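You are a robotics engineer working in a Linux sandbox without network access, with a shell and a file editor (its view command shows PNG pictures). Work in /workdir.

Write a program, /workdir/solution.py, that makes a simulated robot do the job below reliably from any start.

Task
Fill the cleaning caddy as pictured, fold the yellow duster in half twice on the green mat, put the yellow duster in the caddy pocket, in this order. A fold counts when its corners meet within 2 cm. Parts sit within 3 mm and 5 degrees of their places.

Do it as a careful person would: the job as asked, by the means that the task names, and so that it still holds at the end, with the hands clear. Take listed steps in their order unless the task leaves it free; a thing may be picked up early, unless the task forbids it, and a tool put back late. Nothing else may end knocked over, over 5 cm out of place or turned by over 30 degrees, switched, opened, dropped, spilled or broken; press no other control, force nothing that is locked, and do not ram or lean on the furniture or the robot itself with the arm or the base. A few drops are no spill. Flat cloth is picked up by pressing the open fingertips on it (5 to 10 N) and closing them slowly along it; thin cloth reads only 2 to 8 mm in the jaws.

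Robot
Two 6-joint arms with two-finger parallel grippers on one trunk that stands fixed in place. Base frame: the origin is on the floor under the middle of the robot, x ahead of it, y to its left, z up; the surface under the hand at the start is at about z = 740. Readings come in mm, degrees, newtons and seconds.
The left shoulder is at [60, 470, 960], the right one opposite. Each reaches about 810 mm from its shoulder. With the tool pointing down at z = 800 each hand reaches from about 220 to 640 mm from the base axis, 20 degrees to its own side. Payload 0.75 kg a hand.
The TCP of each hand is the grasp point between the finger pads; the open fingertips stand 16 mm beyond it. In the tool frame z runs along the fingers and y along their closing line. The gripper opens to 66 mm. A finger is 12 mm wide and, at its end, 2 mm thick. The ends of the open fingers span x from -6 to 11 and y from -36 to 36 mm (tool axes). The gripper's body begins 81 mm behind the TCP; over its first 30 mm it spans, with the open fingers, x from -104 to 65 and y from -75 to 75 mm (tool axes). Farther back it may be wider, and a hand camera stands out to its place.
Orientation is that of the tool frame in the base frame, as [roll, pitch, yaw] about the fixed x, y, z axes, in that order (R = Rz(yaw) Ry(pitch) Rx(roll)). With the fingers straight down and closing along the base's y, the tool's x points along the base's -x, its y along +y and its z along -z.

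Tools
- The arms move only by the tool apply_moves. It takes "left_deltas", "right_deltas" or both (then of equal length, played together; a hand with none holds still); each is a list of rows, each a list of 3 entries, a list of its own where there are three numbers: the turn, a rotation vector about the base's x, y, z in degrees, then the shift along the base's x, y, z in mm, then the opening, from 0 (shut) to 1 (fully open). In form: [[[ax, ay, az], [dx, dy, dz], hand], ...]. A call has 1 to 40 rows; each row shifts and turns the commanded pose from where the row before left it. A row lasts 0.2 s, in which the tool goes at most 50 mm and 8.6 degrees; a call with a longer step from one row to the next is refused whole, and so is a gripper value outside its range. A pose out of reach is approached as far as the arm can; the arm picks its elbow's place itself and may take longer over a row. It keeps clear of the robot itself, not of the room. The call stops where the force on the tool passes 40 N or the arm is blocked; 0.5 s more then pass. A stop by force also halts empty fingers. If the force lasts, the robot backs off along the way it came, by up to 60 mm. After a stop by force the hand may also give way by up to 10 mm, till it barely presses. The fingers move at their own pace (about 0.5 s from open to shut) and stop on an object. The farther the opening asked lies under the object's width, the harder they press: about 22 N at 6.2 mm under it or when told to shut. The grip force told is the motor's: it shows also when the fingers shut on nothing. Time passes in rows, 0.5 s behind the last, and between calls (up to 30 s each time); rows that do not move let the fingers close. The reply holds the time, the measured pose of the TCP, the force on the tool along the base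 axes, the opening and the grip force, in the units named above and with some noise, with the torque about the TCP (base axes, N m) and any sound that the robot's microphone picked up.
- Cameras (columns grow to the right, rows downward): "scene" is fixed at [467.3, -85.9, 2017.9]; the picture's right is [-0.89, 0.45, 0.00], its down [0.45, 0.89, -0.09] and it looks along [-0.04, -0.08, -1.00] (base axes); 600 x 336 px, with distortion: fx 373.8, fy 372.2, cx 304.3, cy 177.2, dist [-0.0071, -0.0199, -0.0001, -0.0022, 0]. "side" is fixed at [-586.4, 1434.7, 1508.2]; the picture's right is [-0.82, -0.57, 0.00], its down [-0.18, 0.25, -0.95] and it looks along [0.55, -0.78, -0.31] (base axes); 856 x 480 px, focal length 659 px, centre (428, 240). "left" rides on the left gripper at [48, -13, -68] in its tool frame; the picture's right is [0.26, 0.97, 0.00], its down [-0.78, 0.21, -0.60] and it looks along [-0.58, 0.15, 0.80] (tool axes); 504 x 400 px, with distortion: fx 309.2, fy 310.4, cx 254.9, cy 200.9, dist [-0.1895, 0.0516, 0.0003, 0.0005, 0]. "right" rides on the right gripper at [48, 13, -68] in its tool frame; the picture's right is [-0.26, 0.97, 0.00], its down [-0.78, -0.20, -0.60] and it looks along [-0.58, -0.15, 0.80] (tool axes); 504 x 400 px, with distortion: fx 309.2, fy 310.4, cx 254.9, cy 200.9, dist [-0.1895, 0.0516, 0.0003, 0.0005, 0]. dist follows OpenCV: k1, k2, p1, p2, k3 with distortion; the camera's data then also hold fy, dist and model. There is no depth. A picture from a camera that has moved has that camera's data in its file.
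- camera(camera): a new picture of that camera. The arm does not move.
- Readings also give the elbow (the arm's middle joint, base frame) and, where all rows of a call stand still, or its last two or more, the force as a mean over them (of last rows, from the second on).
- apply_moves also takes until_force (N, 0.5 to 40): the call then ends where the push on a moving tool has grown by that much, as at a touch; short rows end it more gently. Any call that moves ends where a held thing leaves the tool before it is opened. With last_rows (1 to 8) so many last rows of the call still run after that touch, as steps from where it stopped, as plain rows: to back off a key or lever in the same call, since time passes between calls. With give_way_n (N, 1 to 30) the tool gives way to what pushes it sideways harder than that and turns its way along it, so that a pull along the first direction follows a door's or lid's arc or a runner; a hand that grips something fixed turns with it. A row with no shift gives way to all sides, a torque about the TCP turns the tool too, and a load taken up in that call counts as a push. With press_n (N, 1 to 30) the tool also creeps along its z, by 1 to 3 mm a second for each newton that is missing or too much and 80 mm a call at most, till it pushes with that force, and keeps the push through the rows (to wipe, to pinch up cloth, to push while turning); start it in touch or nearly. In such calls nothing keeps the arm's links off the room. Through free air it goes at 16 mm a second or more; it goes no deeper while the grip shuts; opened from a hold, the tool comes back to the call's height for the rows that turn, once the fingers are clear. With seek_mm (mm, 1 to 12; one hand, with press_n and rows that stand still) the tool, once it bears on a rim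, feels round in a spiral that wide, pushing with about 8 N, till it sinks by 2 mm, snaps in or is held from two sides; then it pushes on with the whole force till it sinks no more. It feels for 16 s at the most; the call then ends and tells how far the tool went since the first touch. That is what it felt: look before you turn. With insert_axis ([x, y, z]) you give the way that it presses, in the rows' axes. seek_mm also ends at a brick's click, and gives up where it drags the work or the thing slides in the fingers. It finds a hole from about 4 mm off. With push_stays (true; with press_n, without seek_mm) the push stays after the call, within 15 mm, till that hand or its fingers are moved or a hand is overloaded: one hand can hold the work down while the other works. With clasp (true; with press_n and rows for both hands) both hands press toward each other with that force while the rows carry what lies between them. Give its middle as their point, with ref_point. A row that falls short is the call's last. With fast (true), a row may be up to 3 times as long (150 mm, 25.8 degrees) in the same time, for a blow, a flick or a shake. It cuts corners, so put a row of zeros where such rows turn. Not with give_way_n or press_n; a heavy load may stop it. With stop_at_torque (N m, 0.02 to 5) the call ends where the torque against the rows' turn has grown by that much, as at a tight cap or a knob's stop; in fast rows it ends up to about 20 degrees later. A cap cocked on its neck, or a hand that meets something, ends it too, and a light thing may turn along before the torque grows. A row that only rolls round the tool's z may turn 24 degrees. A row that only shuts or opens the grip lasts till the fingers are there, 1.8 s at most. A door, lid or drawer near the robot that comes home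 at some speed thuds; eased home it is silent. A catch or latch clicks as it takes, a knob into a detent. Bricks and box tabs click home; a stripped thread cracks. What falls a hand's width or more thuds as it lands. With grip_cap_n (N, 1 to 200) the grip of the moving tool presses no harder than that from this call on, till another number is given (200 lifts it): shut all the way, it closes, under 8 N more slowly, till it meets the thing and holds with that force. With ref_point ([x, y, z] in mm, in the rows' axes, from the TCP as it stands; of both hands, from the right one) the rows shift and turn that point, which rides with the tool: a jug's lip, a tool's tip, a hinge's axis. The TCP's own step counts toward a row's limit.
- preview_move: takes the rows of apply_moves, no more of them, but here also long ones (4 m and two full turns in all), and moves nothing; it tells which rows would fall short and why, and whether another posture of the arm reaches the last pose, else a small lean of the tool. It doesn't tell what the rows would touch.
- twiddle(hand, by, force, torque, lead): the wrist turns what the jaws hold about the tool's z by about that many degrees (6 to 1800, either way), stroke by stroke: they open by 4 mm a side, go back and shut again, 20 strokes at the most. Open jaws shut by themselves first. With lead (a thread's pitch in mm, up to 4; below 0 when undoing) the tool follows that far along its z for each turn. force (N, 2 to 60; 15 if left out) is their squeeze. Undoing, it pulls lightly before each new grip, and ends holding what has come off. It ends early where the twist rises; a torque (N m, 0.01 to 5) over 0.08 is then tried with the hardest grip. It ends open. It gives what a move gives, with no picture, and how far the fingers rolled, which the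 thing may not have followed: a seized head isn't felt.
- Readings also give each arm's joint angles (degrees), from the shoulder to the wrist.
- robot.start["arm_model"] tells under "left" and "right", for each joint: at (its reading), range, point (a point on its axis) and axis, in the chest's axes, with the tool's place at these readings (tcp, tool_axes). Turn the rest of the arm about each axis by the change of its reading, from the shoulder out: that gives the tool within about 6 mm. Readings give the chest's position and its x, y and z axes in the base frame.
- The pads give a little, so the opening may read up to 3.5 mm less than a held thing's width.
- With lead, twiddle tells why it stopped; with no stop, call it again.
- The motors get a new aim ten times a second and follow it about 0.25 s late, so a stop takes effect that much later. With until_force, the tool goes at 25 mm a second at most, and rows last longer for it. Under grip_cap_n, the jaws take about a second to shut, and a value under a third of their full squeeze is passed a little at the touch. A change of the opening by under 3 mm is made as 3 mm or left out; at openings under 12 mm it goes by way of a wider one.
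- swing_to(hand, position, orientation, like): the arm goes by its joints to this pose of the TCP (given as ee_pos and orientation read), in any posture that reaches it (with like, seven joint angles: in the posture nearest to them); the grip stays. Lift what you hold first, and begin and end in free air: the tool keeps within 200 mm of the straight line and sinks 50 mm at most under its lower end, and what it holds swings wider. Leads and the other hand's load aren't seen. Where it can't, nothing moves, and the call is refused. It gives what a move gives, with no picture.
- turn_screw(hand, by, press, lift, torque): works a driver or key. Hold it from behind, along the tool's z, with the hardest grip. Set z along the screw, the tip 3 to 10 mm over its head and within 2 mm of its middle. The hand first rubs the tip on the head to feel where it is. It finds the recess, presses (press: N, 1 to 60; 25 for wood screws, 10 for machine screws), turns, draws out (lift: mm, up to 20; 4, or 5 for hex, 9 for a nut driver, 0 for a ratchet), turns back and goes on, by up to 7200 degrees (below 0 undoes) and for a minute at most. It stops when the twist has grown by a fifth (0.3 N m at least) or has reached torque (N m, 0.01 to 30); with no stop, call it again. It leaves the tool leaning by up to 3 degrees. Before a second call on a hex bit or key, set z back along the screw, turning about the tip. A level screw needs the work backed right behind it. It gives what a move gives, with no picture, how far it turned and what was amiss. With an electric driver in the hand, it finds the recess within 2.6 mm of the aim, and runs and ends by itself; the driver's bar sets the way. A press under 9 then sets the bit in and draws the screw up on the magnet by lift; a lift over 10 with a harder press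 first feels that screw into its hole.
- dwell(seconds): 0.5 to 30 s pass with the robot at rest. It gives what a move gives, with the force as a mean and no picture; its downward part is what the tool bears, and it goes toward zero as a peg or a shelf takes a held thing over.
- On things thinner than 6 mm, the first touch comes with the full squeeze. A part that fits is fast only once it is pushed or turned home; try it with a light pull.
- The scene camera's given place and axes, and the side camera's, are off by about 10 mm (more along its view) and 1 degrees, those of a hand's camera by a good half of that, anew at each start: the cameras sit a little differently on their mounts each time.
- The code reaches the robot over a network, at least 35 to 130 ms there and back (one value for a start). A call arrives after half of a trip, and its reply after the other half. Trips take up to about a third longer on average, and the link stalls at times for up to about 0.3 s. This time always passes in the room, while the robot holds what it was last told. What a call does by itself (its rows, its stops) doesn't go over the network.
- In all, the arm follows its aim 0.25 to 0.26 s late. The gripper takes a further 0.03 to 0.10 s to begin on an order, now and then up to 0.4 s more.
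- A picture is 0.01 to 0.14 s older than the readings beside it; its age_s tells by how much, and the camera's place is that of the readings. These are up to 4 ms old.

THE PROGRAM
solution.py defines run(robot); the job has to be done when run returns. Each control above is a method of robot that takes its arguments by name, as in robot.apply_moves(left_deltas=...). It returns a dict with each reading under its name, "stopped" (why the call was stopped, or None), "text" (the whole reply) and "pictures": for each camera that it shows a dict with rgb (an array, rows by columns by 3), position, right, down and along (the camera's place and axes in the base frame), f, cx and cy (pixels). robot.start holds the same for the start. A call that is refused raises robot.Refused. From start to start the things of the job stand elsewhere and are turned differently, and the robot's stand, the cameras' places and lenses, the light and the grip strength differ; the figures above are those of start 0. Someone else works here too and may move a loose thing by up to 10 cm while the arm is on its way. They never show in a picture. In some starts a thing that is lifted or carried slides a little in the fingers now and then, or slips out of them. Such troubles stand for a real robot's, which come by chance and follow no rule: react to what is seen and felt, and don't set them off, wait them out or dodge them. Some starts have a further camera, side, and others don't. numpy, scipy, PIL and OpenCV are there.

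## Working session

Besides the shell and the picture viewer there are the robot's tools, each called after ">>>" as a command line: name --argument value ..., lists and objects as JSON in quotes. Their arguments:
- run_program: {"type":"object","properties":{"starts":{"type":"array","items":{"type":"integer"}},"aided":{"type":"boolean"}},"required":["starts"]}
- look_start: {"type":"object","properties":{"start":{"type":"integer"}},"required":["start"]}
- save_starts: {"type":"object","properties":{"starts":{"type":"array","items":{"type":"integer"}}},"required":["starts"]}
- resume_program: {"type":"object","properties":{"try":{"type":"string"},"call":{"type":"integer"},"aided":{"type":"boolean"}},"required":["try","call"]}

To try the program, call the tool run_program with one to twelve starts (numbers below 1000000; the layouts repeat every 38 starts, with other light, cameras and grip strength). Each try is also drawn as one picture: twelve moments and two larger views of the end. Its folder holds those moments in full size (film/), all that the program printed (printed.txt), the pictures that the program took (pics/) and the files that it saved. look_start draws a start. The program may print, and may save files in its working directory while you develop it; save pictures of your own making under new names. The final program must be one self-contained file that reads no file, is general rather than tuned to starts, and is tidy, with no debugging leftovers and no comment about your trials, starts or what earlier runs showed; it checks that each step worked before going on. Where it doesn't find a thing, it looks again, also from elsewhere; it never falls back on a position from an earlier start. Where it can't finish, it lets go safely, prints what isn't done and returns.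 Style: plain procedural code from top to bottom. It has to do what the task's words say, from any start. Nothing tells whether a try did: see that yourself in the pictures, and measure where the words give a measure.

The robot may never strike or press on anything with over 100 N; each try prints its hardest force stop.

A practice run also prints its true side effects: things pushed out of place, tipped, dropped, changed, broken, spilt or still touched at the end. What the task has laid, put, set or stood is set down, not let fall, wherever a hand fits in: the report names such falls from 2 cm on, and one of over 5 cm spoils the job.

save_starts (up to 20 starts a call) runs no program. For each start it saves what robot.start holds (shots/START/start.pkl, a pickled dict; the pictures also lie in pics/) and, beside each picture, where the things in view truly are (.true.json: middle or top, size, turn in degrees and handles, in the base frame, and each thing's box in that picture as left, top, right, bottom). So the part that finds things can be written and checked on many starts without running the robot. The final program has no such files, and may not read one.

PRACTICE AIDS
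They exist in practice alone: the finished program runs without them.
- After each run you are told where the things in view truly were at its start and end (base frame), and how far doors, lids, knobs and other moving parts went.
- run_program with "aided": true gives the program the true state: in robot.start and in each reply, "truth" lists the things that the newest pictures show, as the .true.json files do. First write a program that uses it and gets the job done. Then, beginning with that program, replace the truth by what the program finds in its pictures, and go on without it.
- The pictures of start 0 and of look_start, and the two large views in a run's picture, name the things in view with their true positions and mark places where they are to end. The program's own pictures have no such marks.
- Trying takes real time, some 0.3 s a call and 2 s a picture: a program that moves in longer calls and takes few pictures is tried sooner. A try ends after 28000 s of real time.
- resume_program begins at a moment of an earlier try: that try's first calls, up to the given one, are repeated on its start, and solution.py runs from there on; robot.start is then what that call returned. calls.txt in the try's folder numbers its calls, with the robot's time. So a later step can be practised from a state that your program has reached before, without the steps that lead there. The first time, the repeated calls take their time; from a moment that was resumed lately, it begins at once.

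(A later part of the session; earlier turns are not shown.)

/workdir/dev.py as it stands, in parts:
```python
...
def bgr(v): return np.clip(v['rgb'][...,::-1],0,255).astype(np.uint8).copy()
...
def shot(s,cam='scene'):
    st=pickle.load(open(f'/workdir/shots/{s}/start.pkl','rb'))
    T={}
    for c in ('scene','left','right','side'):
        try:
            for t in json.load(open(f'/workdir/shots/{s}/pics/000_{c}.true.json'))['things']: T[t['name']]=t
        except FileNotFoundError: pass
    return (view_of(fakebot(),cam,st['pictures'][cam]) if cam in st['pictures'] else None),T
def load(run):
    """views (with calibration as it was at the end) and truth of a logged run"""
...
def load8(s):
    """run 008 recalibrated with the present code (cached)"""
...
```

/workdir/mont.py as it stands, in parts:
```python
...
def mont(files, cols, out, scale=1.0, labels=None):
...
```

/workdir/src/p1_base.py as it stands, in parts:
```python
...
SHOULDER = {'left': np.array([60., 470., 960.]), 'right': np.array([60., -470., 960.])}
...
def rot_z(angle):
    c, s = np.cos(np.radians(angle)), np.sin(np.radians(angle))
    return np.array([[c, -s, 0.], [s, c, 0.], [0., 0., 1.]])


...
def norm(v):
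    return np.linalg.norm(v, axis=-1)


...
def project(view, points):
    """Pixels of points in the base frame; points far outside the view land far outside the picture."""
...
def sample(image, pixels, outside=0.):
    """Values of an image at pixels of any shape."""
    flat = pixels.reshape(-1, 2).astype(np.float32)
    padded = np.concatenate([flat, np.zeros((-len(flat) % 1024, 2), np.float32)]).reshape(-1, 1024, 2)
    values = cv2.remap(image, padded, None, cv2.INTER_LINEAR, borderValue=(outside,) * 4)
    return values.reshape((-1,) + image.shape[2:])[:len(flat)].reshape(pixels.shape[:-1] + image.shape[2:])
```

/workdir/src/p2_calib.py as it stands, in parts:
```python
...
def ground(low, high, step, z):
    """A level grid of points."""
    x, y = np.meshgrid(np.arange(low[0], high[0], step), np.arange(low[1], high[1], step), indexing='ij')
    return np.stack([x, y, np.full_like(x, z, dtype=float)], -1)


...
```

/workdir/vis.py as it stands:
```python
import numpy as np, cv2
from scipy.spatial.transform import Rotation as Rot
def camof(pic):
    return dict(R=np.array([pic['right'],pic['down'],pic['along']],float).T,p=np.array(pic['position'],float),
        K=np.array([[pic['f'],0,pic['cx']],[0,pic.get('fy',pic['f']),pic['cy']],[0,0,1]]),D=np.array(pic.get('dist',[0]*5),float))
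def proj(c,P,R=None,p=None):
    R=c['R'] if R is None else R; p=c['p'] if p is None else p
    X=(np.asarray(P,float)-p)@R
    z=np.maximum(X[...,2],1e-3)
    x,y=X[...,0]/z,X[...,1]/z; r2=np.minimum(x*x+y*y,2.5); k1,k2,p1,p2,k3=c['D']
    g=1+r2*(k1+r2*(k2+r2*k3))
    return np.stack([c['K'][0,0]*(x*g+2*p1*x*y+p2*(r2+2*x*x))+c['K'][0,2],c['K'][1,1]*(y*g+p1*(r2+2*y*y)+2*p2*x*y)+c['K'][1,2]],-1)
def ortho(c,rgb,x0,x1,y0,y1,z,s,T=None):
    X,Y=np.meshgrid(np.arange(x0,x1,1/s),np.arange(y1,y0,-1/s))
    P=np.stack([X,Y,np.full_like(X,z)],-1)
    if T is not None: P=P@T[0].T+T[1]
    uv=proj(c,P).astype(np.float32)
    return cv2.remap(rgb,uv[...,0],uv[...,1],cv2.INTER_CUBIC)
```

```bash
cd /workdir; cat src/p4_parts.py src/x_log.py e1.py dev.py cad.py build.sh
```

```text
# ---------------------------------------------------------------- the parts, and finding them

# A colour is the middle and the tolerance of log(red / green), log(blue / green) and log(brightness).
COLOURS = {'red': ((1.2, -.25, -.2), (.35, .25, .7)), 'blue': ((-.33, .57, -.4), (.25, .27, .7)),
           'teal': ((-.92, -.12, -.35), (.3, .14, .7)), 'green': ((-.66, -.78, -.55), (.3, .22, .6)),
           'purple': ((.6, .58, -.45), (.27, .32, .7)), 'orange': ((.68, -1.08, .05), (.22, .32, .55)),
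           'brown': ((.52, -.68, -.55), (.13, .18, .4)), 'bristle': ((.25, -.28, -.95), (.14, .17, .4)),
           'black': ((.05, -.02, -1.55), (.22, .25, .5)), 'white': ((.07, -.12, .05), (.11, .15, .55))}

# In the leaflet's order. A round part has a profile of (height, radius, colour from there up), a box a size.
# Its place is in the caddy's frame, and hold gives the lowest and highest point at which to grip it.
PARTS = {
    'key polish bottle': {'place': (-19, 145.5), 'hold': (44, 58), 'width': 40, 'profile': [
        (0, 20, 'blue'), (63, 20, 'white'), (68, 19.6, 'white'), (74, 16, 'white'), (78, 10.5, 'blue'), (96, 10.5, None)]},
    'contact spray can': {'place': (-72, 145.5), 'hold': (55, 94), 'width': 35, 'profile': [
        (0, 17.5, 'red'), (77, 17.5, None), (105, 17.3, None)]},
    'key brush': {'place': (76, 145.5), 'hold': (76, 80), 'width': 27, 'profile': [
        (0, 12, 'brown'), (42, 12, 'brown'), (46, 10, None), (60, 10, 'bristle'), (82, 13.5, 'bristle'), (92, 6, None)]},
    'swab tube': {'place': (31, 145.5), 'hold': (50, 76), 'width': 30, 'profile': [(0, 15, 'teal'), (85, 15, None)]},
    'fader grease pot': {'place': (-16, 87.5), 'hold': (30, 42), 'width': 43, 'profile': [
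        (0, 21.5, 'purple'), (46, 21.5, None)]},
    'head cleaner bottle': {'place': (-74, 89.5), 'hold': (32, 42), 'width': 27, 'profile': [
        (0, 13.5, 'green'), (42, 13.5, 'white'), (47, 13, 'white'), (54, 7.7, 'green'), (70, 7.7, None)]},
    'dust blower': {'place': (56, 89.5), 'hold': (40, 48), 'width': 44, 'profile': [
        (0, 17.5, 'black'), (21, 17.5, 'black'), (32, 22, 'black'), (50, 22, 'black'), (63, 16, 'black'),
        (73, 6, 'white'), (108, 2, None)]},
    'screen wipes pack': {'place': (60, 40.5), 'hold': (40, 52), 'width': 20, 'size': (50, 20, 60), 'colour': 'orange'},
    'cleaning cassette box': {'place': (-40, 39.5), 'hold': (42, 58), 'width': 14, 'size': (102, 14, 66), 'colour': 'white'},
}


def height_of(part):
    return part['size'][2] if 'size' in part else part['profile'][-1][0]


def part_solids(name, p, R):
    """A part with the middle of its foot at p, as boxes and cylinders."""
    part = PARTS[name]
    if 'size' in part:
        return [solid(p + R[:, 2] * part['size'][2] / 2, np.array(part['size']) / 2, R)]
    return [solid(p + R[:, 2] * (low[0] + high[0]) / 2, [max(low[1], high[1]), np.inf, (high[0] - low[0]) / 2], R, True)
            for low, high in zip(part['profile'], part['profile'][1:])]


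def depth_in(part, points):
    """Roughly how deep points in a part's own frame lie inside it."""
    z = points[..., 2]
    if 'size' in part:
        sideways = np.min(np.array(part['size'][:2]) / 2 - np.abs(points[..., :2]), -1)
    else:
        heights, radii, _ = zip(*part['profile'])
        sideways = np.interp(z, heights, radii) - norm(points[..., :2])
    return np.minimum(sideways, np.minimum(z, height_of(part) - z))


def ring(radius, z, count):
    angles = np.arange(count) * 2 * np.pi / count
    out = np.c_[np.cos(angles), np.sin(angles), 0 * angles]
    return out * radius + UP * z, np.cross(UP, out)


def segment(a, b, spacing):
    a, b = np.array(a, float), np.array(b, float)
    count = max(1, int(norm(b - a) / spacing))
    return a + (b - a) * (np.arange(count)[:, None] + .5) / count, np.tile(unit(b - a), (count, 1))


def rectangle(x, y, z, half, spacing):
    corners = [(x + a * half[0], y + b * half[1], z) for a, b in ((-1, -1), (1, -1), (1, 1), (-1, 1))]
    return [segment(corners[i - 1], corners[i], spacing) for i in range(4)]


def joined(edges):
    return np.concatenate([e[0] for e in edges]), np.concatenate([e[1] for e in edges])


def part_edges(part, eye):
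    """Points on the edges that a part shows to an eye, and the edges' directions there, all in its own frame."""
    if 'size' in part:
        half, height = np.array(part['size'][:2]) / 2, part['size'][2]
        edges = rectangle(0, 0, 0, half, 4) + rectangle(0, 0, height, half, 3)
        edges += [segment([*half * (a, b), 0], [*half * (a, b), height], 3) for a in (-1, 1) for b in (-1, 1)]
    else:
        profile = part['profile']
        edges = [ring(r, z, int(2 * r) + 4) for i, (z, r, colour) in enumerate(profile)
                 if i in (0, len(profile) - 1) or colour != profile[i - 1][2]]
        for (z0, r0, _), (z1, r1, _) in zip(profile, profile[1:]):
            grazing = (r0 + (r1 - r0) / (z1 - z0) * (eye[2] - z0)) / norm(eye[:2])
            for side in (-1, 1) if abs(grazing) < 1 else ():
                out = rot_z(heading(eye) + side * np.degrees(np.arccos(grazing)))[:, 0]
                edges.append(segment(out * r0 + UP * z0, out * r1 + UP * z1, 3))
    points, along = joined(edges)
    sight = points[:, None] + unit(eye - points)[:, None] * np.arange(1.5, 80, 2.5)[:, None]
    shown = depth_in(part, sight).max(1) < .15
    return points[shown], along[shown]


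def part_patches(part, eye):
    """Points on a part that face an eye, their colours, and points just beside it, all in its own frame."""
    height = height_of(part)
    if 'size' in part:
        size = np.array(part['size'])
        points = box_points([-.85, -.7, .1], [.85, .7, .92], .55) * size * [.5, .5, 1]
        colours = [part['colour']] * len(points)
    else:
        points, colours, last = [], [], None
        for (z0, r0, colour), (z1, r1, _) in zip(part['profile'], part['profile'][1:]):
            last = colour
            for t in (np.arange(max(1, (z1 - z0) // 10)) + .5) / max(1, (z1 - z0) // 10) if colour else ():
                for angle in (-50, 0, 50):
                    points.append(rot_z(heading(eye) + angle) @ [r0 + (r1 - r0) * t, 0, z0 + (z1 - z0) * t])
                    colours.append(colour)
        top = ring(.6 * part['profile'][-1][1], height, 5)[0] if last and eye[2] > height else []
        points, colours = np.array(points + list(top)), colours + [last] * len(top)
        sight = points[:, None] + unit(eye - points)[:, None] * np.arange(2, 80, 3)[:, None]
        shown = depth_in(part, sight).max(1) < .3
        points, colours = points[shown], [c for c, s in zip(colours, shown) if s]
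    rim, along = (a[::3] for a in part_edges(part, eye))
    towards = unit(eye - rim)
    beside = np.concatenate([rim + side * 5 * unit(np.cross(along, towards)) for side in (-1, 1)])
    sight = beside[:, None] + unit(eye - beside)[:, None] * np.arange(-110, 110, 3)[:, None]
    return points, colours, beside[depth_in(part, sight).max(1) < -2.5]


def unhidden(view):
    """1 where a picture shows the room, 0 where it shows the camera's own fingers."""
    if 'open' not in view:
        height, width = view['rgb'].shape[:2]
        view['open'] = np.ones((height, width), np.float32)
        if view['camera'] in HANDS:
            pixels = ground((1.5, 1.5), (width, height), 4, 0).transpose(1, 0, 2)[..., :2]
            mount = view['mount']
            directions = rays(view, pixels) @ mount[1].T
            free, gap = np.ones(len(directions), bool), view['gap'] / 2
            for side in (-1, 1):
                planes = np.array([[0, 0, 1, 18.5], [-1, 0, .29, 9], [1, 0, .33, 15],
                                   [0, -side, 0, 1 - gap], [0, side, .3, gap + 8.5]])
                rate, room = directions @ planes[:, :3].T, planes[:, 3] - planes[:, :3] @ mount[0]
                crossing = room / np.where(np.abs(rate) < 1e-9, 1e-9, rate)
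                free &= np.where(rate < 0, crossing, 0).max(1) > np.where(rate >= 0, crossing, 1e9).min(1)
            small = cv2.erode(free.reshape(pixels.shape[:2]).astype(np.float32), np.ones((3, 3)))
            view['open'] = cv2.resize(small, (width, height))
    return view['open']


def likeness(view, colour):
    """How well each pixel of a picture matches a colour, from 0 to 1."""
    if colour not in view:
        rgb = view['rgb'] + 6
        features = np.log(np.dstack([rgb[..., 0] / rgb[..., 1], rgb[..., 2] / rgb[..., 1], rgb.max(-1) / 156]))
        middle, tolerance = COLOURS[colour]
        view[colour] = (unhidden(view) / (1 + norm((features - middle) / tolerance / 1.25) ** 4)).astype(np.float32)
    return view[colour]


def part_score(name, views, places, R):
    """How well pictures show a part turned by R at each of these places: about 0 for not at all, 1 for perfectly."""
    total, weight = np.zeros(len(places)), np.zeros(len(places))
    for view in views:
        points, colours, beside = part_patches(PARTS[name], (view['p'] - places.mean(0)) @ R)
        pixels = project(view, places[:, None] + points @ R.T)
        around = project(view, places[:, None] + beside @ R.T)
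        seen = sample(unhidden(view), pixels).mean(1)
        for colour in set(colours):
            mine = np.array(colours) == colour
            total += sample(likeness(view, colour), pixels[:, mine]).sum(1) / len(points)
            total -= seen * mine.mean() * sample(likeness(view, colour), around).mean(1)
        weight += seen
    return total / (weight + .3)


def search_part(name, views, low, high, turns):
    """The score and pose of the best match for a part in an area, turned in one of these ways."""
    part, best = PARTS[name], (0, None, None)
    colour = part['colour'] if 'size' in part else part['profile'][0][2]
    grid = ground(low, high, 5., 0).reshape(-1, 3)
    for R in turns:
        lift = -min((solid_['centre'][2] - np.abs(R[2]) @ np.where(np.isinf(solid_['half']), solid_['half'][0], solid_['half']))
                    for solid_ in part_solids(name, np.zeros(3), R))
        places = grid + UP * (TABLE + 1 + lift)
        core = places + R[:, 2] * min(30, .6 * height_of(part))
        hint = sum(sample(cv2.blur(likeness(view, colour), (5, 5)), project(view, core)) for view in views)
        likely = np.flatnonzero(hint > max(.1, .35 * hint.max()))
        cells = np.floor(places[likely, :2] / 80) @ [1, 1000]
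        for cell in np.unique(cells):
            group = places[likely[cells == cell]]
            scores = part_score(name, views, group, R)
            if scores.max() > best[0]:
                best = (scores.max(), group[scores.argmax()], R)
    return best


def upright_turns(name):
    return [rot_z(angle) for angle in (range(0, 180, 10) if 'size' in PARTS[name] else [0])]


def measure_edges(view, points, along, reach, solids):
    """For points on a thing's edges: the pixel of the nearest clear edge, the normal there, and if there is one."""
    pixels = project(view, points)
    normals = unit(project(view, points + .3 * along) - pixels)[:, ::-1] * [1, -1]
    across = np.arange(-reach - 1.5, reach + 1.51, .5)
    lines = pixels[:, None] + normals[:, None] * across[:, None]
    colours = np.sqrt(sample(view['rgb'], lines))
    contrast, across = norm(colours[:, 4:] - colours[:, :-4]), across[2:-2]
    peak = np.argmax(contrast * (1 - .4 * (across / (reach + .5)) ** 2), 1)
    inner = np.clip(peak, 1, len(across) - 2)
    before, top, after = (contrast[np.arange(len(points)), inner + i] for i in (-1, 0, 1))
    offset = across[inner] + np.clip(.25 * (before - after) / np.minimum(before - 2 * top + after, -1e-6), -.6, .6)
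    sight = points[:, None] + unit(view['p'] - points)[:, None] * np.arange(6, 170, 7)[:, None]
    visible = (sample(unhidden(view), lines).min(1) > .9) & (distance_to(solids, sight).min(1) > 3)
    return pixels + normals * offset[:, None], normals, visible & (peak == inner) & (top > .35), visible


def fit_pose(views, edges_for, p, R, spread, reaches, solids=()):
    """Move a pose until a thing's edges lie on the pictures' edges.

    The spread says how far it may shift along, and turn about, the base's axes. Also gives the number of
    points that are in sight and the share of them that found their edge.
    """
    x, spread = np.zeros(6), np.maximum(spread, 1e-3)
    for reach in reaches:
        now, turned, found, in_sight = p + x[:3], turn(x[3:]) @ R, [], 0
        for view in views:
            points, along = edges_for((view['p'] - now) @ turned)
            pixels, normals, good, visible = measure_edges(view, now + points @ turned.T, along @ turned.T, reach, solids)
            found.append((view, points[good], pixels[good], normals[good]))
            in_sight += visible.sum()

        def misfit(x):
            return np.concatenate([np.sum((project(view, p + x[:3] + points @ (turn(x[3:]) @ R).T) - pixels) * normals, 1)
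                                   for view, points, pixels, normals in found])

        for tolerance in (reach / 2, reach / 3, reach / 4):
            x = refine(misfit, x, np.zeros(6), spread, tolerance, 1.5)
    return p + x[:3], turn(x[3:]) @ R, in_sight, np.sum(np.abs(misfit(x)) < 1.2) / max(in_sight, 1)


def fit_part(name, views, p, R, solids=(), spread=None, reaches=(8, 5, 3, 2)):
    if spread is None:
        spread = [10, 10, 1.5, 0, 0, 10 * ('size' in PARTS[name])]
    return fit_pose(views, lambda eye: part_edges(PARTS[name], eye), p, R, np.array(spread, float), reaches, solids)


# ---- development harness (not part of the final program)
import pickle, traceback, time
LOG = []
TRUTH = {}
np.set_printoptions(precision=2, suppress=True, linewidth=200)


class Spy:
    def __init__(self, robot):
        self.robot, self.start, self.Refused, self.clock, self.n = robot, robot.start, robot.Refused, 0, 0
        TRUTH.update({t['name']: t for t in robot.start.get('truth', [])})

    def __getattr__(self, name):
        def call(**kw):
            r = getattr(self.robot, name)(**kw)
            self.n += 1
            TRUTH.update({t['name']: t for t in r.get('truth', [])})
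            self.clock = r.get('clock', self.clock)
            e = dict(call=name, n=self.n, kw=kw, reply={k: v for k, v in r.items() if k != 'text'}, clock=self.clock, tag=TAG[0])
            if BOT:
                e['bot'] = {h: {k: np.copy(v) for k, v in BOT[0][h].items() if k in ('aim', 'errors', 'gap', 'lead')} for h in HANDS}
                e['mat'] = BOT[0].get('mat')
            LOG.append(e)
            return r
        return call


TAG, BOT = [''], []


def say(*a):
    print('[%d %.0fs]' % (BOT[0]['robot'].n, BOT[0]['robot'].clock), *a)


def run(robot):
    bot = wake(Spy(robot))
    BOT.append(bot)
    try:
        experiment(bot)
    except Exception:
        traceback.print_exc()
        print(traceback.format_exc())
    finally:
        pickle.dump(LOG, open('log.pkl', 'wb'))
def experiment(bot):
    bot['mat']=np.array([400.,0,0])
    park(bot,HANDS,unexplored(bot))
    TAG[0]='scene'; sc=look(bot,'scene'); bot['mat']=find_mat([sc]); say(bot['mat'])
    views=[]; S=unexplored(bot); TAG[0]='mat'
    for h in HANDS:
        P=viewpoints(h,at_height(bot['mat'],MAT_TOP)+[-30,-SENSE[h]*50,0],(300,460),S,.75)
        say(h,len(P))
        for p,R in most_varied(h,P,12):
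            views.append(look_from(bot,h,p,R,S)); a=bot[h]
            say(h,p,pose(bot,h)[0]-p,a['read'],'lead',a['aim']-a['read'],bot['stopped'])
        park(bot,[h],S)
    r=calibrate(bot,views,bot['mat']); say(bot['mat'],TRUTH['green mat']['top'],np.median(r),np.mean(r<1),bot['left']['errors'],bot['right']['errors'])
    S=unexplored(bot)
    c=TRUTH['cleaning caddy']; H=np.array(c['centre'])+rot_z(c['yaw'])@[0,95,13.]; TAG[0]='caddy'; h='right'
    for p,R in most_varied(h,viewpoints(h,H,(190,300),S,.7),10):
        look_from(bot,h,p,R,S); a=bot[h]; say(h,p,pose(bot,h)[0]-p,a['read'],'lead',a['aim']-a['read'],bot['stopped'])
    park(bot,[h],S); h='left'; TAG[0]='survey'
    for dx,dy in ((-80,330),(120,330),(120,400),(-80,430)):
        P=viewpoints(h,at_height(bot['mat'],780)+[dx,dy,0],(300,360),S,.8)
        p,R=min(P,key=lambda c:norm(inverse(h,*c)-joints(bot,h))); look_from(bot,h,p,R,S)
    for n in ['contact spray can','key polish bottle','swab tube','key brush','head cleaner bottle','fader grease pot','dust blower','cleaning cassette box','screen wipes pack']:
        if n not in TRUTH: continue
        TAG[0]=n; t=np.array(TRUTH[n]['centre'])
        P=viewpoints(h,t,(170,220),S,.45,margin=10)
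        if not P: continue
        p,R=max(P,key=lambda c:unit(t-c[0]-c[1]@CAMERA_AT[h])[2]-.002*norm(inverse(h,*c)-joints(bot,h))); look_from(bot,h,p,R,S)
"""offline helpers: exec the src parts into one namespace"""
import glob,pickle,json,sys,numpy as np,cv2
np.set_printoptions(precision=2,suppress=True,linewidth=200)
for f in sorted(glob.glob('/workdir/src/p*.py')): exec(compile(open(f).read(),f,'exec'),globals())
from mont import mont
def fakebot():
    return {h:dict(errors=0*ERROR_SPREAD,gap=66.) for h in HANDS}
def bgr(v): return np.clip(v['rgb'][...,::-1],0,255).astype(np.uint8).copy()
def dots(im,uv,col=(0,0,255),s=1,r=1):
    for u in np.asarray(uv).reshape(-1,2):
        if np.all(np.abs(u)<3000): cv2.circle(im,(int(round((u[0]+.5)*s*16-8)),int(round((u[1]+.5)*s*16-8))),int(r*16),col,-1,cv2.LINE_AA,4)
    return im
def shot(s,cam='scene'):
    st=pickle.load(open(f'/workdir/shots/{s}/start.pkl','rb'))
    T={}
    for c in ('scene','left','right','side'):
        try:
            for t in json.load(open(f'/workdir/shots/{s}/pics/000_{c}.true.json'))['things']: T[t['name']]=t
        except FileNotFoundError: pass
    return (view_of(fakebot(),cam,st['pictures'][cam]) if cam in st['pictures'] else None),T
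def load(run):
    """views (with calibration as it was at the end) and truth of a logged run"""
    L=pickle.load(open(f'/workdir/runs/{run}/log.pkl','rb')); bot=fakebot(); V=[]; T={}
    for e in L:
        if 'bot' in e:
            for h in HANDS: bot[h]['errors']=np.r_[e['bot'][h]['errors'],np.zeros(5)][:17]
            bot['mat']=e['mat']
    for e in L:
        for t in e['reply'].get('truth',[]): T.setdefault(t['name'],t)
        if e['call']=='camera':
            c=e['kw']['camera']
            for h in HANDS: bot[h]['gap']=float(e['bot'][h]['gap'])
            v=view_of(bot,c,e['reply']['pictures'][c]); v['tag']=e['tag']; v['n']=e['n']; v['truth']={t['name']:t for t in e['reply'].get('truth',[])}; V.append(v)
    return bot,V,T,L
def load8(s):
    """run 008 recalibrated with the present code (cached)"""
    import os
    bot,V,T,L=load(f'008_start{s}'); f=f'/workdir/v/cal8_{s}.pkl'
    if not os.path.exists(f):
        calibrate(bot,[v for v in V if v['tag']=='mat'],bot['mat']); pickle.dump(bot,open(f,'wb'))
    bot=pickle.load(open(f,'rb'))
    for v in V:
        if v['camera'] in HANDS: place_camera(v,bot[v['camera']]['errors'])
    return bot,V,T
NAMES=['contact spray can','key polish bottle','swab tube','key brush','head cleaner bottle','fader grease pot','dust blower','cleaning cassette box','screen wipes pack']
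def to_cal(bot,T,c):
    """truth point -> calibrated frame"""
    return at_height(bot['mat'],0)+rot_z(bot['mat'][2])@(np.array(c,float)-at_height(T['green mat']['top'],0))
import numpy as np, cv2
from vis import *
from scipy.optimize import least_squares
from scipy.ndimage import map_coordinates, gaussian_filter
HOLES=np.array([[-72,146,18.25],[-19,146,20.75],[31,146,15.75],[76.3,146,12.7],[-74,90,14.3],[-15.5,88,22.3],[56.5,90,18.2]])
SLOTS=np.array([[-39.5,39.7,52,7.8],[60.7,41,25.9,10.9]])
TAGS=np.array([[-72,123.2],[-19,120.6],[31,125.7],[76.3,128.8],[-74,70.8],[-15.5,61],[56.5,67.2],[-39.5,27.3],[60.7,25.6]])
def model(H=HOLES,S=SLOTS,T=TAGS,th=(7.2,2.7)):
    P=[];N=[];K=[]
    for x,y,r in H:
        for a in np.linspace(0,2*np.pi,28,endpoint=False):
            P.append([x+r*np.cos(a),y+r*np.sin(a),0]);N.append([np.cos(a),np.sin(a),0]);K.append(0)
    def rect(x,y,a,b,na,nb,k,sides=(0,1,2,3),z=0):
        for s,(n,t,d,l,m) in enumerate([((0,1),(1,0),b,a,na),((0,-1),(1,0),b,a,na),((1,0),(0,1),a,b,nb),((-1,0),(0,1),a,b,nb)]):
            if s not in sides: continue
            for u in (np.arange(m)+1)/(m+1)*2-1:
                P.append([x+n[0]*d+t[0]*u*l,y+n[1]*d+t[1]*u*l,z]);N.append([*n,0]);K.append(k)
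    rect(*S[0],18,3,0); rect(*S[1],10,4,0)
    for x,y in T: rect(x,y,*th,3,1,1)
    rect(0,97,100,76.5,20,15,2,(0,2,3))
    return np.array(P),np.array(N),np.array(K)
def search(img,c,R,p,P,N,K,rng,mask=None):
    uv=proj(c,P,R,p); T=np.cross(N,[0,0,1]); t=proj(c,P+T*.5,R,p)-uv; n=np.stack([t[:,1],-t[:,0]],1); n/=np.linalg.norm(n,axis=1)[:,None]
    n*=np.sign(np.sum(n*(proj(c,P+N*.5,R,p)-uv),1))[:,None]
    s=np.arange(-rng-1,rng+1.01,.25)
    Q=uv[:,None]+n[:,None]*s[None,:,None]
    V=cv2.remap(img,Q[...,0].astype(np.float32),Q[...,1].astype(np.float32),cv2.INTER_CUBIC)
    G=V[:,6:]-V[:,:-6]; s=s[3:-3]
    g=np.where(K[:,None]==0,G.sum(-1)/1.7,np.linalg.norm(G,axis=-1))
    # outer edges only where side wall is hidden
    vis=(K!=2)|(np.sum(N*(p-P),1)<0)
    i=np.argmax(g*(1-.15*(s/rng)**2),1); ii=np.clip(i,1,len(s)-2); k=np.arange(len(P))
    a,b,d=g[k,ii-1],g[k,ii],g[k,ii+1]
    off=s[ii]+.25*np.clip(.5*(a-d)/np.minimum(a-2*b+d,-1e-6),-1,1)
    ok=vis&(i==ii)&(b>8)&(uv[:,0]>5)&(uv[:,0]<498)&(uv[:,1]>5)&(uv[:,1]<394)
    if mask is not None: ok&=~mask[np.clip(uv[:,1].astype(int),0,399),np.clip(uv[:,0].astype(int),0,503)]
    return uv+n*off[:,None],n,ok
def fit(img,c,R,p,mask,M,ranges=(8,5,3,2)):
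    P,N,K=M
    for rng in ranges:
        sel=K>=0 if rng<4 else K==0
        m,n,ok=search(img,c,R,p,P,N,K,rng,mask); ok&=sel
        f=lambda x: np.sum((proj(c,P[ok],Rot.from_rotvec(x[:3]/200).as_matrix()@R,p+x[3:])-m[ok])*n[ok],1)
        r=least_squares(f,np.zeros(6),loss='cauchy',f_scale=rng/6)
        R=Rot.from_rotvec(r.x[:3]/200).as_matrix()@R; p=p+r.x[3:]
    return R,p,m,n,ok,np.median(np.abs(r.fun))
def fit_all(g,Rc,C,M):
    st=np.stack([l['pic']['rgb'].max(-1) for l in g]); mask=np.percentile(st,85,axis=0)<62
    mask=cv2.dilate(mask.astype(np.uint8),np.ones((9,9)))>0
    out=[]
    for l in g:
        c=camof(l['pic']); img=gaussian_filter(l['pic']['rgb'].astype(np.float32),(.6,.6,0))
        R,p=Rc.T@c['R'],Rc.T@(c['p']-C)
        # coarse: shift search on hole darkness
        P,N,K=M; lum=gaussian_filter(img.sum(-1),1.5); s=K==0
        a=proj(c,P[s]+N[s]*2,R,p); b=proj(c,P[s]-N[s]*2,R,p)
        best=(-1e9,)
        for ang in (-4,-2,0,2,4):
          A=cv2.getRotationMatrix2D(tuple(a.mean(0)),ang,1)
          a2,b2=a@A[:,:2].T+A[:,2],b@A[:,:2].T+A[:,2]
          for dx in range(-40,41,2):
            for dy in range(-40,41,2):
                ia=np.clip((a2+[dx,dy]).astype(int),0,[503,399]); ib=np.clip((b2+[dx,dy]).astype(int),0,[503,399])
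                w=~mask[ia[:,1],ia[:,0]]&~mask[ib[:,1],ib[:,0]]
                sc=np.sum(np.clip(lum[ia[:,1],ia[:,0]]-lum[ib[:,1],ib[:,0]],-60,60)*w)
                if sc>best[0]: best=(sc,a2+[dx,dy])
        f=lambda x: np.r_[(proj(c,P[s]+N[s]*2,Rot.from_rotvec(x[:3]/200).as_matrix()@R,p+x[3:])-best[1]).ravel(),x*2]
        x=least_squares(f,np.zeros(6)).x; R=Rot.from_rotvec(x[:3]/200).as_matrix()@R; p=p+x[3:]
        out.append((c,img)+fit(img,c,R,p,mask,M))
    return out,mask
#!/bin/bash
# build.sh eN.py : experiment build;  build.sh : final build
cd /workdir
if [ -n "$1" ]; then cat src/p*.py src/x_log.py "$@" > solution.py; else cat src/p*.py > solution.py; fi
python3 -m py_compile solution.py && wc -l solution.py
```

View /workdir/start0/pics/000_scene.png

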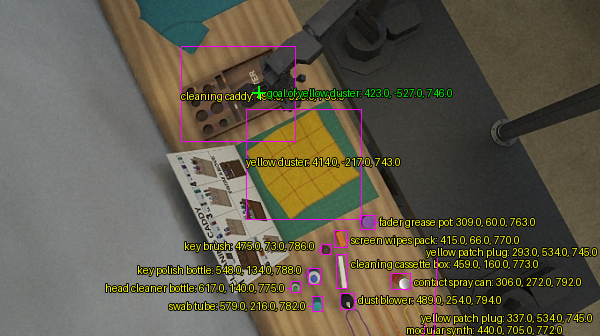

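View /workdir/start0/pics/000_side.png

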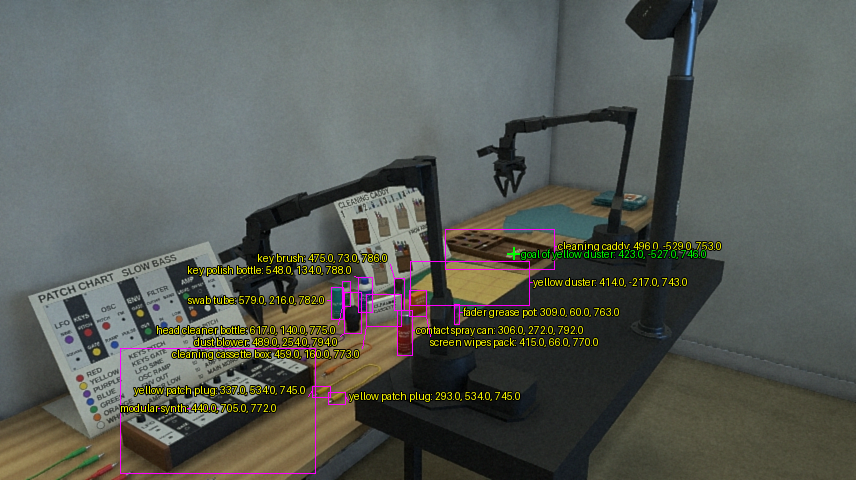

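```bash
cd /workdir; cat t_part.py mont.py sheet.py; python3 -c "
import json
d=json.load(open('shots/0/pics/000_scene.true.json'))
for t in d['things']: print(t)
print([k for k in d])
"
```

```text
from dev import *
import time
ims=[]
for s in (0,3,12,18,21,26):
    bot,V,T=load8(s); W=[v for v in V if v['tag']=='survey']; t=time.time(); M=bot['mat']; found={}
    for n in NAMES:
        found[n]=search_part(n,W,M[:2]+[-260,-100],M[:2]+[400,620],upright_turns(n))
    print(s,'time %.1f'%(time.time()-t))
    for n in NAMES:
        sc,p,R=found[n]; c=to_cal(bot,T,T[n]['centre']); c[2]=T[n]['foot_top_z'][0]
        others=[x for m in NAMES if m!=n and found[m][1] is not None for x in part_solids(m,*found[m][1:])]
        if p is None: print(n,'none'); continue
        p2,R2,k,sh=fit_part(n,W,p,R,others); o='%-22s %.2f %s fit %s %d %.2f'%(n,sc,(p-c)[:2],p2-c,k,sh)
        v=[v for v in V if v['tag']==n]
        if v:
            p3,R3,k,sh=fit_part(n,v,p2,R2,others); o+=' close %s %d %.2f'%(p3-c,k,sh)
            if 'size' in PARTS[n]: o+=' yaw %.1f'%wrap(heading(R3[:,0])-T[n]['yaw']-M[2],180)
            if s in(0,3):
                v=v[0]; u=project(v,p3+UP*height_of(PARTS[n])/2); A=np.array([[2.5,0,105-u[0]*2.5],[0,2.5,250-u[1]*2.5]])
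                im=cv2.warpAffine(bgr(v),A,(210,500)); e=project(v,p3+part_edges(PARTS[n],(v['p']-p3)@R3)[0]@R3.T); ims.append(dots(im,e@A[:,:2].T+A[:,2],(0,255,255),1,1))
        print(o)
mont(ims,9,'v/a.png',1,['']*len(ims))
ims=[]
for s in (0,3):
    bot,V,T=load8(s)
    for v in [v for v in V if v['tag']=='survey'][:2]+[v for v in V if v['tag']=='caddy'][:1]:
        im=bgr(v); im[...,2]=np.maximum(im[...,2],(1-unhidden(v))*110); ims.append(im)
mont(ims,3,'v/b.png',1,['']*6)
import sys, cv2, numpy as np
def mont(files, cols, out, scale=1.0, labels=None):
    ims=[]
    for i,f in enumerate(files):
        im=cv2.imread(f) if isinstance(f,str) else f.copy()
        if scale!=1: im=cv2.resize(im,None,fx=scale,fy=scale,interpolation=cv2.INTER_CUBIC if scale>1 else cv2.INTER_AREA)
        lab=labels[i] if labels else (f if isinstance(f,str) else '')
        cv2.putText(im,str(lab)[-40:],(3,14),cv2.FONT_HERSHEY_SIMPLEX,0.45,(0,255,255),1)
        ims.append(im)
    h=max(i.shape[0] for i in ims); w=max(i.shape[1] for i in ims)
    rows=(len(ims)+cols-1)//cols
    M=np.zeros((rows*h,cols*w,3),np.uint8)
    for k,im in enumerate(ims):
        r,c=divmod(k,cols); M[r*h:r*h+im.shape[0],c*w:c*w+im.shape[1]]=im
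    cv2.imwrite(out,M)
if __name__=='__main__':
    mont(sys.argv[4:],int(sys.argv[2]),sys.argv[1],float(sys.argv[3]))
import pickle,sys,cv2,numpy as np
from mont import mont
from vis import *
def sheet(run,cams,out,cols,centre=None,size=260,zoom=2,sel=None):
    L=pickle.load(open(run+'/log.pkl','rb')); ims=[];lab=[]
    for i,l in enumerate(L):
        if l['cam'] not in cams or (sel is not None and i not in sel): continue
        im=l['pic']['rgb'][...,::-1].copy()
        if l['cam'] in('side','scene') and centre is not None:
            c=camof(l['pic']); u,v=proj(c,np.array(centre,float)); s=size*c['K'][0,0]/((np.array(centre)-c['p'])@c['R'][:,2])
            im=cv2.warpAffine(im,np.array([[252/s,0,252-u*252/s],[0,252/s,200-v*252/s]]),(504,400),flags=cv2.INTER_CUBIC)
        ims.append(im); lab.append(f"{i} {l['cam']} {l['tag']}")
    mont(ims,cols,out,zoom,lab)
{'name': 'cleaning caddy', 'centre': [496.0, -529.0, 753.0], 'size': [200.0, 347.0, 26.0], 'yaw': -92.0, 'tilt': 0, 'foot_top_z': [740.0, 766.0], 'box': [181, 46, 295, 141]}
{'name': 'contact spray can', 'centre': [306.0, 272.0, 792.0], 'size': [35.0, 35.0, 105.0], 'yaw': -56.0, 'tilt': 0, 'foot_top_z': [740.0, 845.0], 'box': [391, 273, 410, 289]}
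{'name': 'key polish bottle', 'centre': [548.0, 134.0, 788.0], 'size': [40.0, 40.0, 96.0], 'yaw': 142.0, 'tilt': 0, 'foot_top_z': [740.0, 836.0], 'box': [308, 268, 320, 284]}
{'name': 'swab tube', 'centre': [579.0, 216.0, 782.0], 'size': [30.0, 30.0, 85.0], 'yaw': -48.0, 'tilt': 0, 'foot_top_z': [740.0, 825.0], 'box': [312, 296, 322, 311]}
{'name': 'key brush', 'centre': [475.0, 73.0, 786.0], 'size': [27.0, 27.0, 92.0], 'yaw': -59.0, 'tilt': 0, 'foot_top_z': [740.0, 832.0], 'box': [321, 244, 331, 254]}
{'name': 'head cleaner bottle', 'centre': [617.0, 140.0, 775.0], 'size': [27.0, 27.0, 70.0], 'yaw': -5.0, 'tilt': 0, 'foot_top_z': [740.0, 810.0], 'box': [291, 281, 300, 292]}
{'name': 'fader grease pot', 'centre': [309.0, 60.0, 763.0], 'size': [43.0, 43.0, 46.0], 'yaw': -157.0, 'tilt': 0, 'foot_top_z': [740.0, 786.0], 'box': [360, 215, 375, 229]}
{'name': 'dust blower', 'centre': [489.0, 254.0, 794.0], 'size': [44.0, 44.0, 108.0], 'yaw': -165.0, 'tilt': 0, 'foot_top_z': [740.0, 848.0], 'box': [340, 293, 354, 309]}
{'name': 'cleaning cassette box', 'centre': [459.0, 160.0, 773.0], 'size': [102.0, 14.0, 66.0], 'yaw': -109.0, 'tilt': 0, 'foot_top_z': [740.0, 806.0], 'box': [336, 254, 347, 288]}
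{'name': 'screen wipes pack', 'centre': [415.0, 66.0, 770.0], 'size': [50.0, 20.0, 60.0], 'yaw': -98.0, 'tilt': 0, 'foot_top_z': [740.0, 800.0], 'box': [334, 230, 347, 247]}
{'name': 'yellow duster', 'centre': [414.0, -217.0, 743.0], 'corners': [[252.0, -90.0, 743.0], [285.0, -369.0, 744.0], [567.0, -340.0, 743.0], [534.0, -61.0, 743.0]], 'top_z': 745.0, 'own_corners': [[252.0, -90.0, 743.0], [285.0, -369.0, 744.0], [567.0, -340.0, 743.0], [534.0, -61.0, 743.0]], 'lies_open': 1.0, 'box': [246, 109, 361, 219]}
{'name': 'green mat', 'top': [410.0, -185.0, 742.0], 'size': [380.0, 360.0], 'yaw': -90.0}
{'name': 'caddy pocket', 'top': [423.0, -527.0, 746.0], 'size': [188.0, 188.0], 'yaw': -92.0}
{'name': 'modular synth', 'centre': [440.0, 705.0, 772.0], 'size': [374.0, 140.0, 64.0], 'yaw': -90.0, 'tilt': 0, 'foot_top_z': [740.0, 804.0], 'box': [406, 354, 417, 359]}
{'name': 'yellow patch plug', 'centre': [337.0, 534.0, 745.0], 'size': [10.0, 10.0, 50.0], 'yaw': -176.0, 'tilt': 90, 'foot_top_z': [740.0, 750.0], 'box': [421, 347, 429, 359]}
{'name': 'yellow patch plug', 'centre': [293.0, 534.0, 745.0], 'size': [10.0, 10.0, 50.0], 'yaw': -177.0, 'tilt': 90, 'foot_top_z': [740.0, 750.0], 'box': [433, 340, 441, 354]}
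['time_s', 'things']
```

```bash
cd /workdir; cat > t_reach.py <<'E'
from dev import *
for s in range(38):
    v,T=shot(s); c=np.array(T['yellow duster']['own_corners']); m=T['green mat']['top']; k=T['cleaning caddy']; P=np.array(T['caddy pocket']['top'])
    d=lambda h,p:int(norm((p-SHOULDER[h])[:2]))
    print(s,'mat',m[:2],'dus',T['yellow duster']['centre'][:2],'L',[d('left',p) for p in c],'R',[d('right',p) for p in c],'pocket',P[:2],d('right',P),k['yaw'])
E
python3 t_reach.py; cat b3.py
```

```text
0 mat [410.0, -185.0] dus [414.0, -217.0] L [592, 868, 955, 711] R [425, 246, 523, 626] pocket [ 423. -527.] 367 -92.0
1 mat [460.0, -135.0] dus [461.0, -136.0] L [531, 797, 917, 696] R [527, 325, 586, 716] pocket [ 527. -427.] 468 91.0
2 mat [510.0, -35.0] dus [511.0, -36.0] L [474, 724, 872, 677] R [639, 427, 672, 821] pocket [ 548. -403.] 492 97.0
3 mat [460.0, -85.0] dus [470.0, -66.0] L [472, 727, 869, 669] R [603, 376, 613, 772] pocket [ 543. -438.] 484 103.0
4 mat [460.0, 15.0] dus [481.0, 18.0] L [415, 670, 813, 616] R [667, 445, 681, 841] pocket [ 434. -359.] 390 -80.0
5 mat [460.0, -35.0] dus [448.0, -49.0] L [445, 701, 842, 644] R [612, 374, 599, 769] pocket [ 628. -416.] 570 106.0
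6 mat [460.0, 15.0] dus [449.0, 23.0] L [386, 632, 788, 608] R [682, 432, 634, 824] pocket [ 392. -359.] 350 -80.0
7 mat [460.0, 15.0] dus [481.0, 5.0] L [423, 673, 822, 632] R [665, 436, 664, 831] pocket [ 400. -365.] 355 -84.0
8 mat [460.0, 15.0] dus [474.0, -22.0] L [441, 697, 837, 638] R [635, 411, 647, 807] pocket [ 398. -350.] 358 -93.0
9 mat [460.0, -85.0] dus [438.0, -76.0] L [467, 734, 855, 639] R [572, 346, 590, 743] pocket [ 621. -429.] 562 100.0
10 mat [460.0, 15.0] dus [479.0, 5.0] L [421, 671, 821, 631] R [665, 434, 661, 829] pocket [ 370. -304.] 351 -96.0
11 mat [460.0, -35.0] dus [458.0, -14.0] L [429, 696, 818, 606] R [622, 406, 649, 801] pocket [ 434. -500.] 375 -3.0
12 mat [460.0, 15.0] dus [448.0, 17.0] L [392, 643, 792, 603] R [670, 425, 637, 819] pocket [ 400. -378.] 352 -102.0
13 mat [460.0, 15.0] dus [451.0, 4.0] L [411, 679, 800, 587] R [634, 415, 656, 810] pocket [ 566. -370.] 515 98.0
14 mat [460.0, -85.0] dus [475.0, -93.0] L [503, 769, 890, 672] R [564, 364, 622, 755] pocket [ 381. -395.] 329 -90.0
15 mat [460.0, -85.0] dus [446.0, -95.0] L [484, 746, 877, 666] R [566, 339, 580, 734] pocket [ 405. -477.] 345 -85.0
16 mat [510.0, -135.0] dus [511.0, -136.0] L [556, 815, 948, 734] R [552, 367, 633, 753] pocket [ 716. -496.] 656 93.0
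17 mat [510.0, -35.0] dus [520.0, -28.0] L [476, 733, 871, 668] R [638, 441, 695, 832] pocket [ 447. -500.] 388 7.0
18 mat [460.0, -35.0] dus [461.0, -36.0] L [444, 704, 839, 635] R [618, 392, 628, 787] pocket [ 485. -330.] 447 -173.0
19 mat [460.0, -135.0] dus [454.0, -145.0] L [532, 794, 922, 707] R [526, 312, 567, 706] pocket [ 455. -538.] 400 -82.0
20 mat [460.0, -85.0] dus [450.0, -109.0] L [502, 768, 889, 670] R [547, 333, 585, 726] pocket [ 439. -443.] 379 -85.0
21 mat [460.0, -85.0] dus [475.0, -102.0] L [512, 781, 897, 674] R [553, 358, 621, 748] pocket [ 413. -422.] 356 -94.0
22 mat [460.0, 15.0] dus [448.0, 44.0] L [370, 617, 772, 591] R [696, 448, 650, 840] pocket [ 423. -374.] 375 -76.0
23 mat [410.0, -35.0] dus [406.0, -12.0] L [394, 657, 787, 582] R [627, 377, 587, 770] pocket [ 371. -401.] 318 -88.0
24 mat [460.0, -85.0] dus [457.0, -100.0] L [499, 765, 886, 667] R [554, 344, 598, 738] pocket [ 460. -515.] 402 -92.0
25 mat [460.0, 15.0] dus [448.0, -10.0] L [414, 667, 812, 619] R [646, 403, 621, 798] pocket [ 384. -356.] 343 -86.0
26 mat [460.0, -85.0] dus [464.0, -70.0] L [479, 747, 865, 646] R [577, 370, 624, 764] pocket [ 430. -507.] 371 -14.0
27 mat [460.0, -85.0] dus [454.0, -72.0] L [470, 732, 863, 654] R [586, 360, 601, 756] pocket [ 658. -475.] 598 83.0
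28 mat [460.0, 15.0] dus [461.0, 14.0] L [404, 658, 802, 608] R [664, 430, 653, 825] pocket [ 492. -439.] 433 2.0
29 mat [460.0, -85.0] dus [485.0, -105.0] L [517, 781, 906, 691] R [561, 364, 624, 754] pocket [ 451. -426.] 393 -87.0
30 mat [460.0, -85.0] dus [461.0, -86.0] L [487, 750, 877, 664] R [572, 356, 605, 750] pocket [ 397. -439.] 338 -88.0
31 mat [460.0, -35.0] dus [444.0, -20.0] L [422, 683, 816, 612] R [626, 392, 621, 788] pocket [ 584. -451.] 524 96.0
32 mat [460.0, -35.0] dus [456.0, -16.0] L [431, 700, 818, 601] R [616, 404, 651, 797] pocket [ 401. -441.] 342 -69.0
33 mat [510.0, -135.0] dus [515.0, -152.0] L [571, 832, 963, 747] R [541, 363, 631, 746] pocket [ 588. -539.] 532 80.0
34 mat [460.0, -135.0] dus [461.0, -136.0] L [531, 797, 917, 696] R [527, 325, 586, 716] pocket [ 405. -529.] 350 -75.0
35 mat [460.0, 15.0] dus [478.0, 32.0] L [400, 648, 801, 616] R [688, 454, 676, 849] pocket [ 417. -368.] 371 -81.0
36 mat [460.0, 15.0] dus [446.0, 30.0] L [383, 641, 780, 585] R [670, 432, 653, 828] pocket [ 551. -361.] 502 97.0
37 mat [510.0, -85.0] dus [522.0, -86.0] L [519, 769, 917, 719] R [606, 403, 655, 795] pocket [ 594. -511.] 535 78.0
def body(robot,go,snap,T,cmd,last,op,rows):
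    def duster():
        r=snap('scene'); t=[t for t in r['truth'] if t['name']=='yellow duster'][0]; print({k:v for k,v in t.items() if k not in('name','box','corners')}); return np.array(t['own_corners'])
    def both(path,**kw):
        rw={'left':[],'right':[]}
        for step in path:
            for h in rw:
                p,R=step[h]
                rw[h].append([list(Rot.from_matrix(R@cmd[h][1].T).as_rotvec(degrees=True)),list(p-cmd[h][0]),op[h]]); cmd[h]=[p,R]
        r=robot.apply_moves(left_deltas=rw['left'],right_deltas=rw['right'],**kw); last['r']=r
        print('both',[(r[h+'_ee_pos'],np.round(cmd[h][0]),r[h+'_opening'],r[h+'_wrist_force']) for h in rw],r['stopped'])
    def show(h,r): print(h,r[h+'_ee_pos'],r[h+'_orientation'],r[h+'_wrist_force'],r[h+'_opening'],r[h+'_grip_force'],r['stopped'],r['clock'],r['text'].split('\n')[0:1],[l for l in r['text'].split('\n') if ':' not in l])
    c=duster()
    u=(c[3]-c[0]+c[2]-c[1])/2; u/=np.linalg.norm(u); v=np.array([-u[1],u[0],0]); az=np.degrees(np.arctan2(u[1],u[0]))
    P={'left':c[0]+u*15-v*35,'right':c[1]+u*15+v*35}; Q={'left':c[3]-u*15-v*35,'right':c[2]-u*15+v*35}
    for h in P:
        go(h,P[h]+[0,0,200],tool(az,0)); go(h,P[h]+[0,0,30],tool(az,0),0.8); snap(h)
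        z=[[[0,0,0],[0,0,0],0.8]]
        r=robot.apply_moves(**{h+'_deltas':z*10},press_n=6); show(h,r)
        r=robot.apply_moves(**{h+'_deltas':[[[0,0,0],[0,0,0],o] for o in np.linspace(.75,0,12)]+[[[0,0,0],[0,0,0],0]]*2},press_n=6); show(h,r); last['r']=r
        op[h]=0; snap(h); snap('side'); duster()
        cmd[h][0]=np.array(r[h+'_ee_pos'])
    S={h:cmd[h][0].copy() for h in P}
    def at(t):
        a=np.pi*t
        return {h:(S[h]+(Q[h]-P[h])*(1-np.cos(a))/2+[0,0,105*np.sin(a)+10*t],tool(az,40*t)) for h in P}
    for k in range(4):
        both([at(t) for t in np.linspace(k/4,(k+1)/4,8)[1:]]); snap('side'); duster()
    op['left']=op['right']=.6
    both([at(1)]*4); snap('side'); duster()
    both([{h:(at(1)[h][0]+[0,0,z],at(1)[h][1]) for h in P} for z in np.linspace(10,150,10)]); snap('side'); duster(); snap('left'); snap('right')
    go('right',[350,-450,950],tool(0,0)); go('left',[350,450,1000],tool(0,0)); snap('side'); duster()
```

```bash
cd /workdir; cat > t1.py <<'E'
from dev import *
ims=[]
for s in (0,3,18):
    bot,V,T=load8(s); W=[v for v in V if v['tag']=='caddy']
    ims+= [bgr(W[0]),bgr(W[5])]
    sc=V[0]; c=np.array(T['cleaning caddy']['centre']); g=ground(c[:2]-[250,250],c[:2]+[250,250],1.25,766)
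    ims.append(np.clip(sample(sc['rgb'],project(sc,g))[::-1,::-1,::-1]*1.5,0,255).astype(np.uint8))
mont(ims,3,'v/a.png',1,['']*9)
for s in range(38):
    v,T=shot(s); k=T['cleaning caddy']; P=np.array(k['centre'])+np.array([[a*100,b*173,13] for a in(-1,1) for b in (-1,1)])@rot_z(k['yaw']).T
    u=project(v,P); print(s,int(min(u.min(),(np.array([600,336])-u).min())),end='; ')
E
python3 t1.py
```

```text
0 53; 1 62; 2 63; 3 46; 4 -1; 5 66; 6 80; 7 102; 8 40; 9 45; 10 22; 11 19; 12 22; 13 29; 14 68; 15 32; 16 73; 17 57; 18 85; 19 45; 20 27; 21 46; 22 45; 23 72; 24 43; 25 76; 26 99; 27 64; 28 24; 29 69; 30 62; 31 64; 32 64; 33 61; 34 61; 35 52; 36 47; 37 8; 
```

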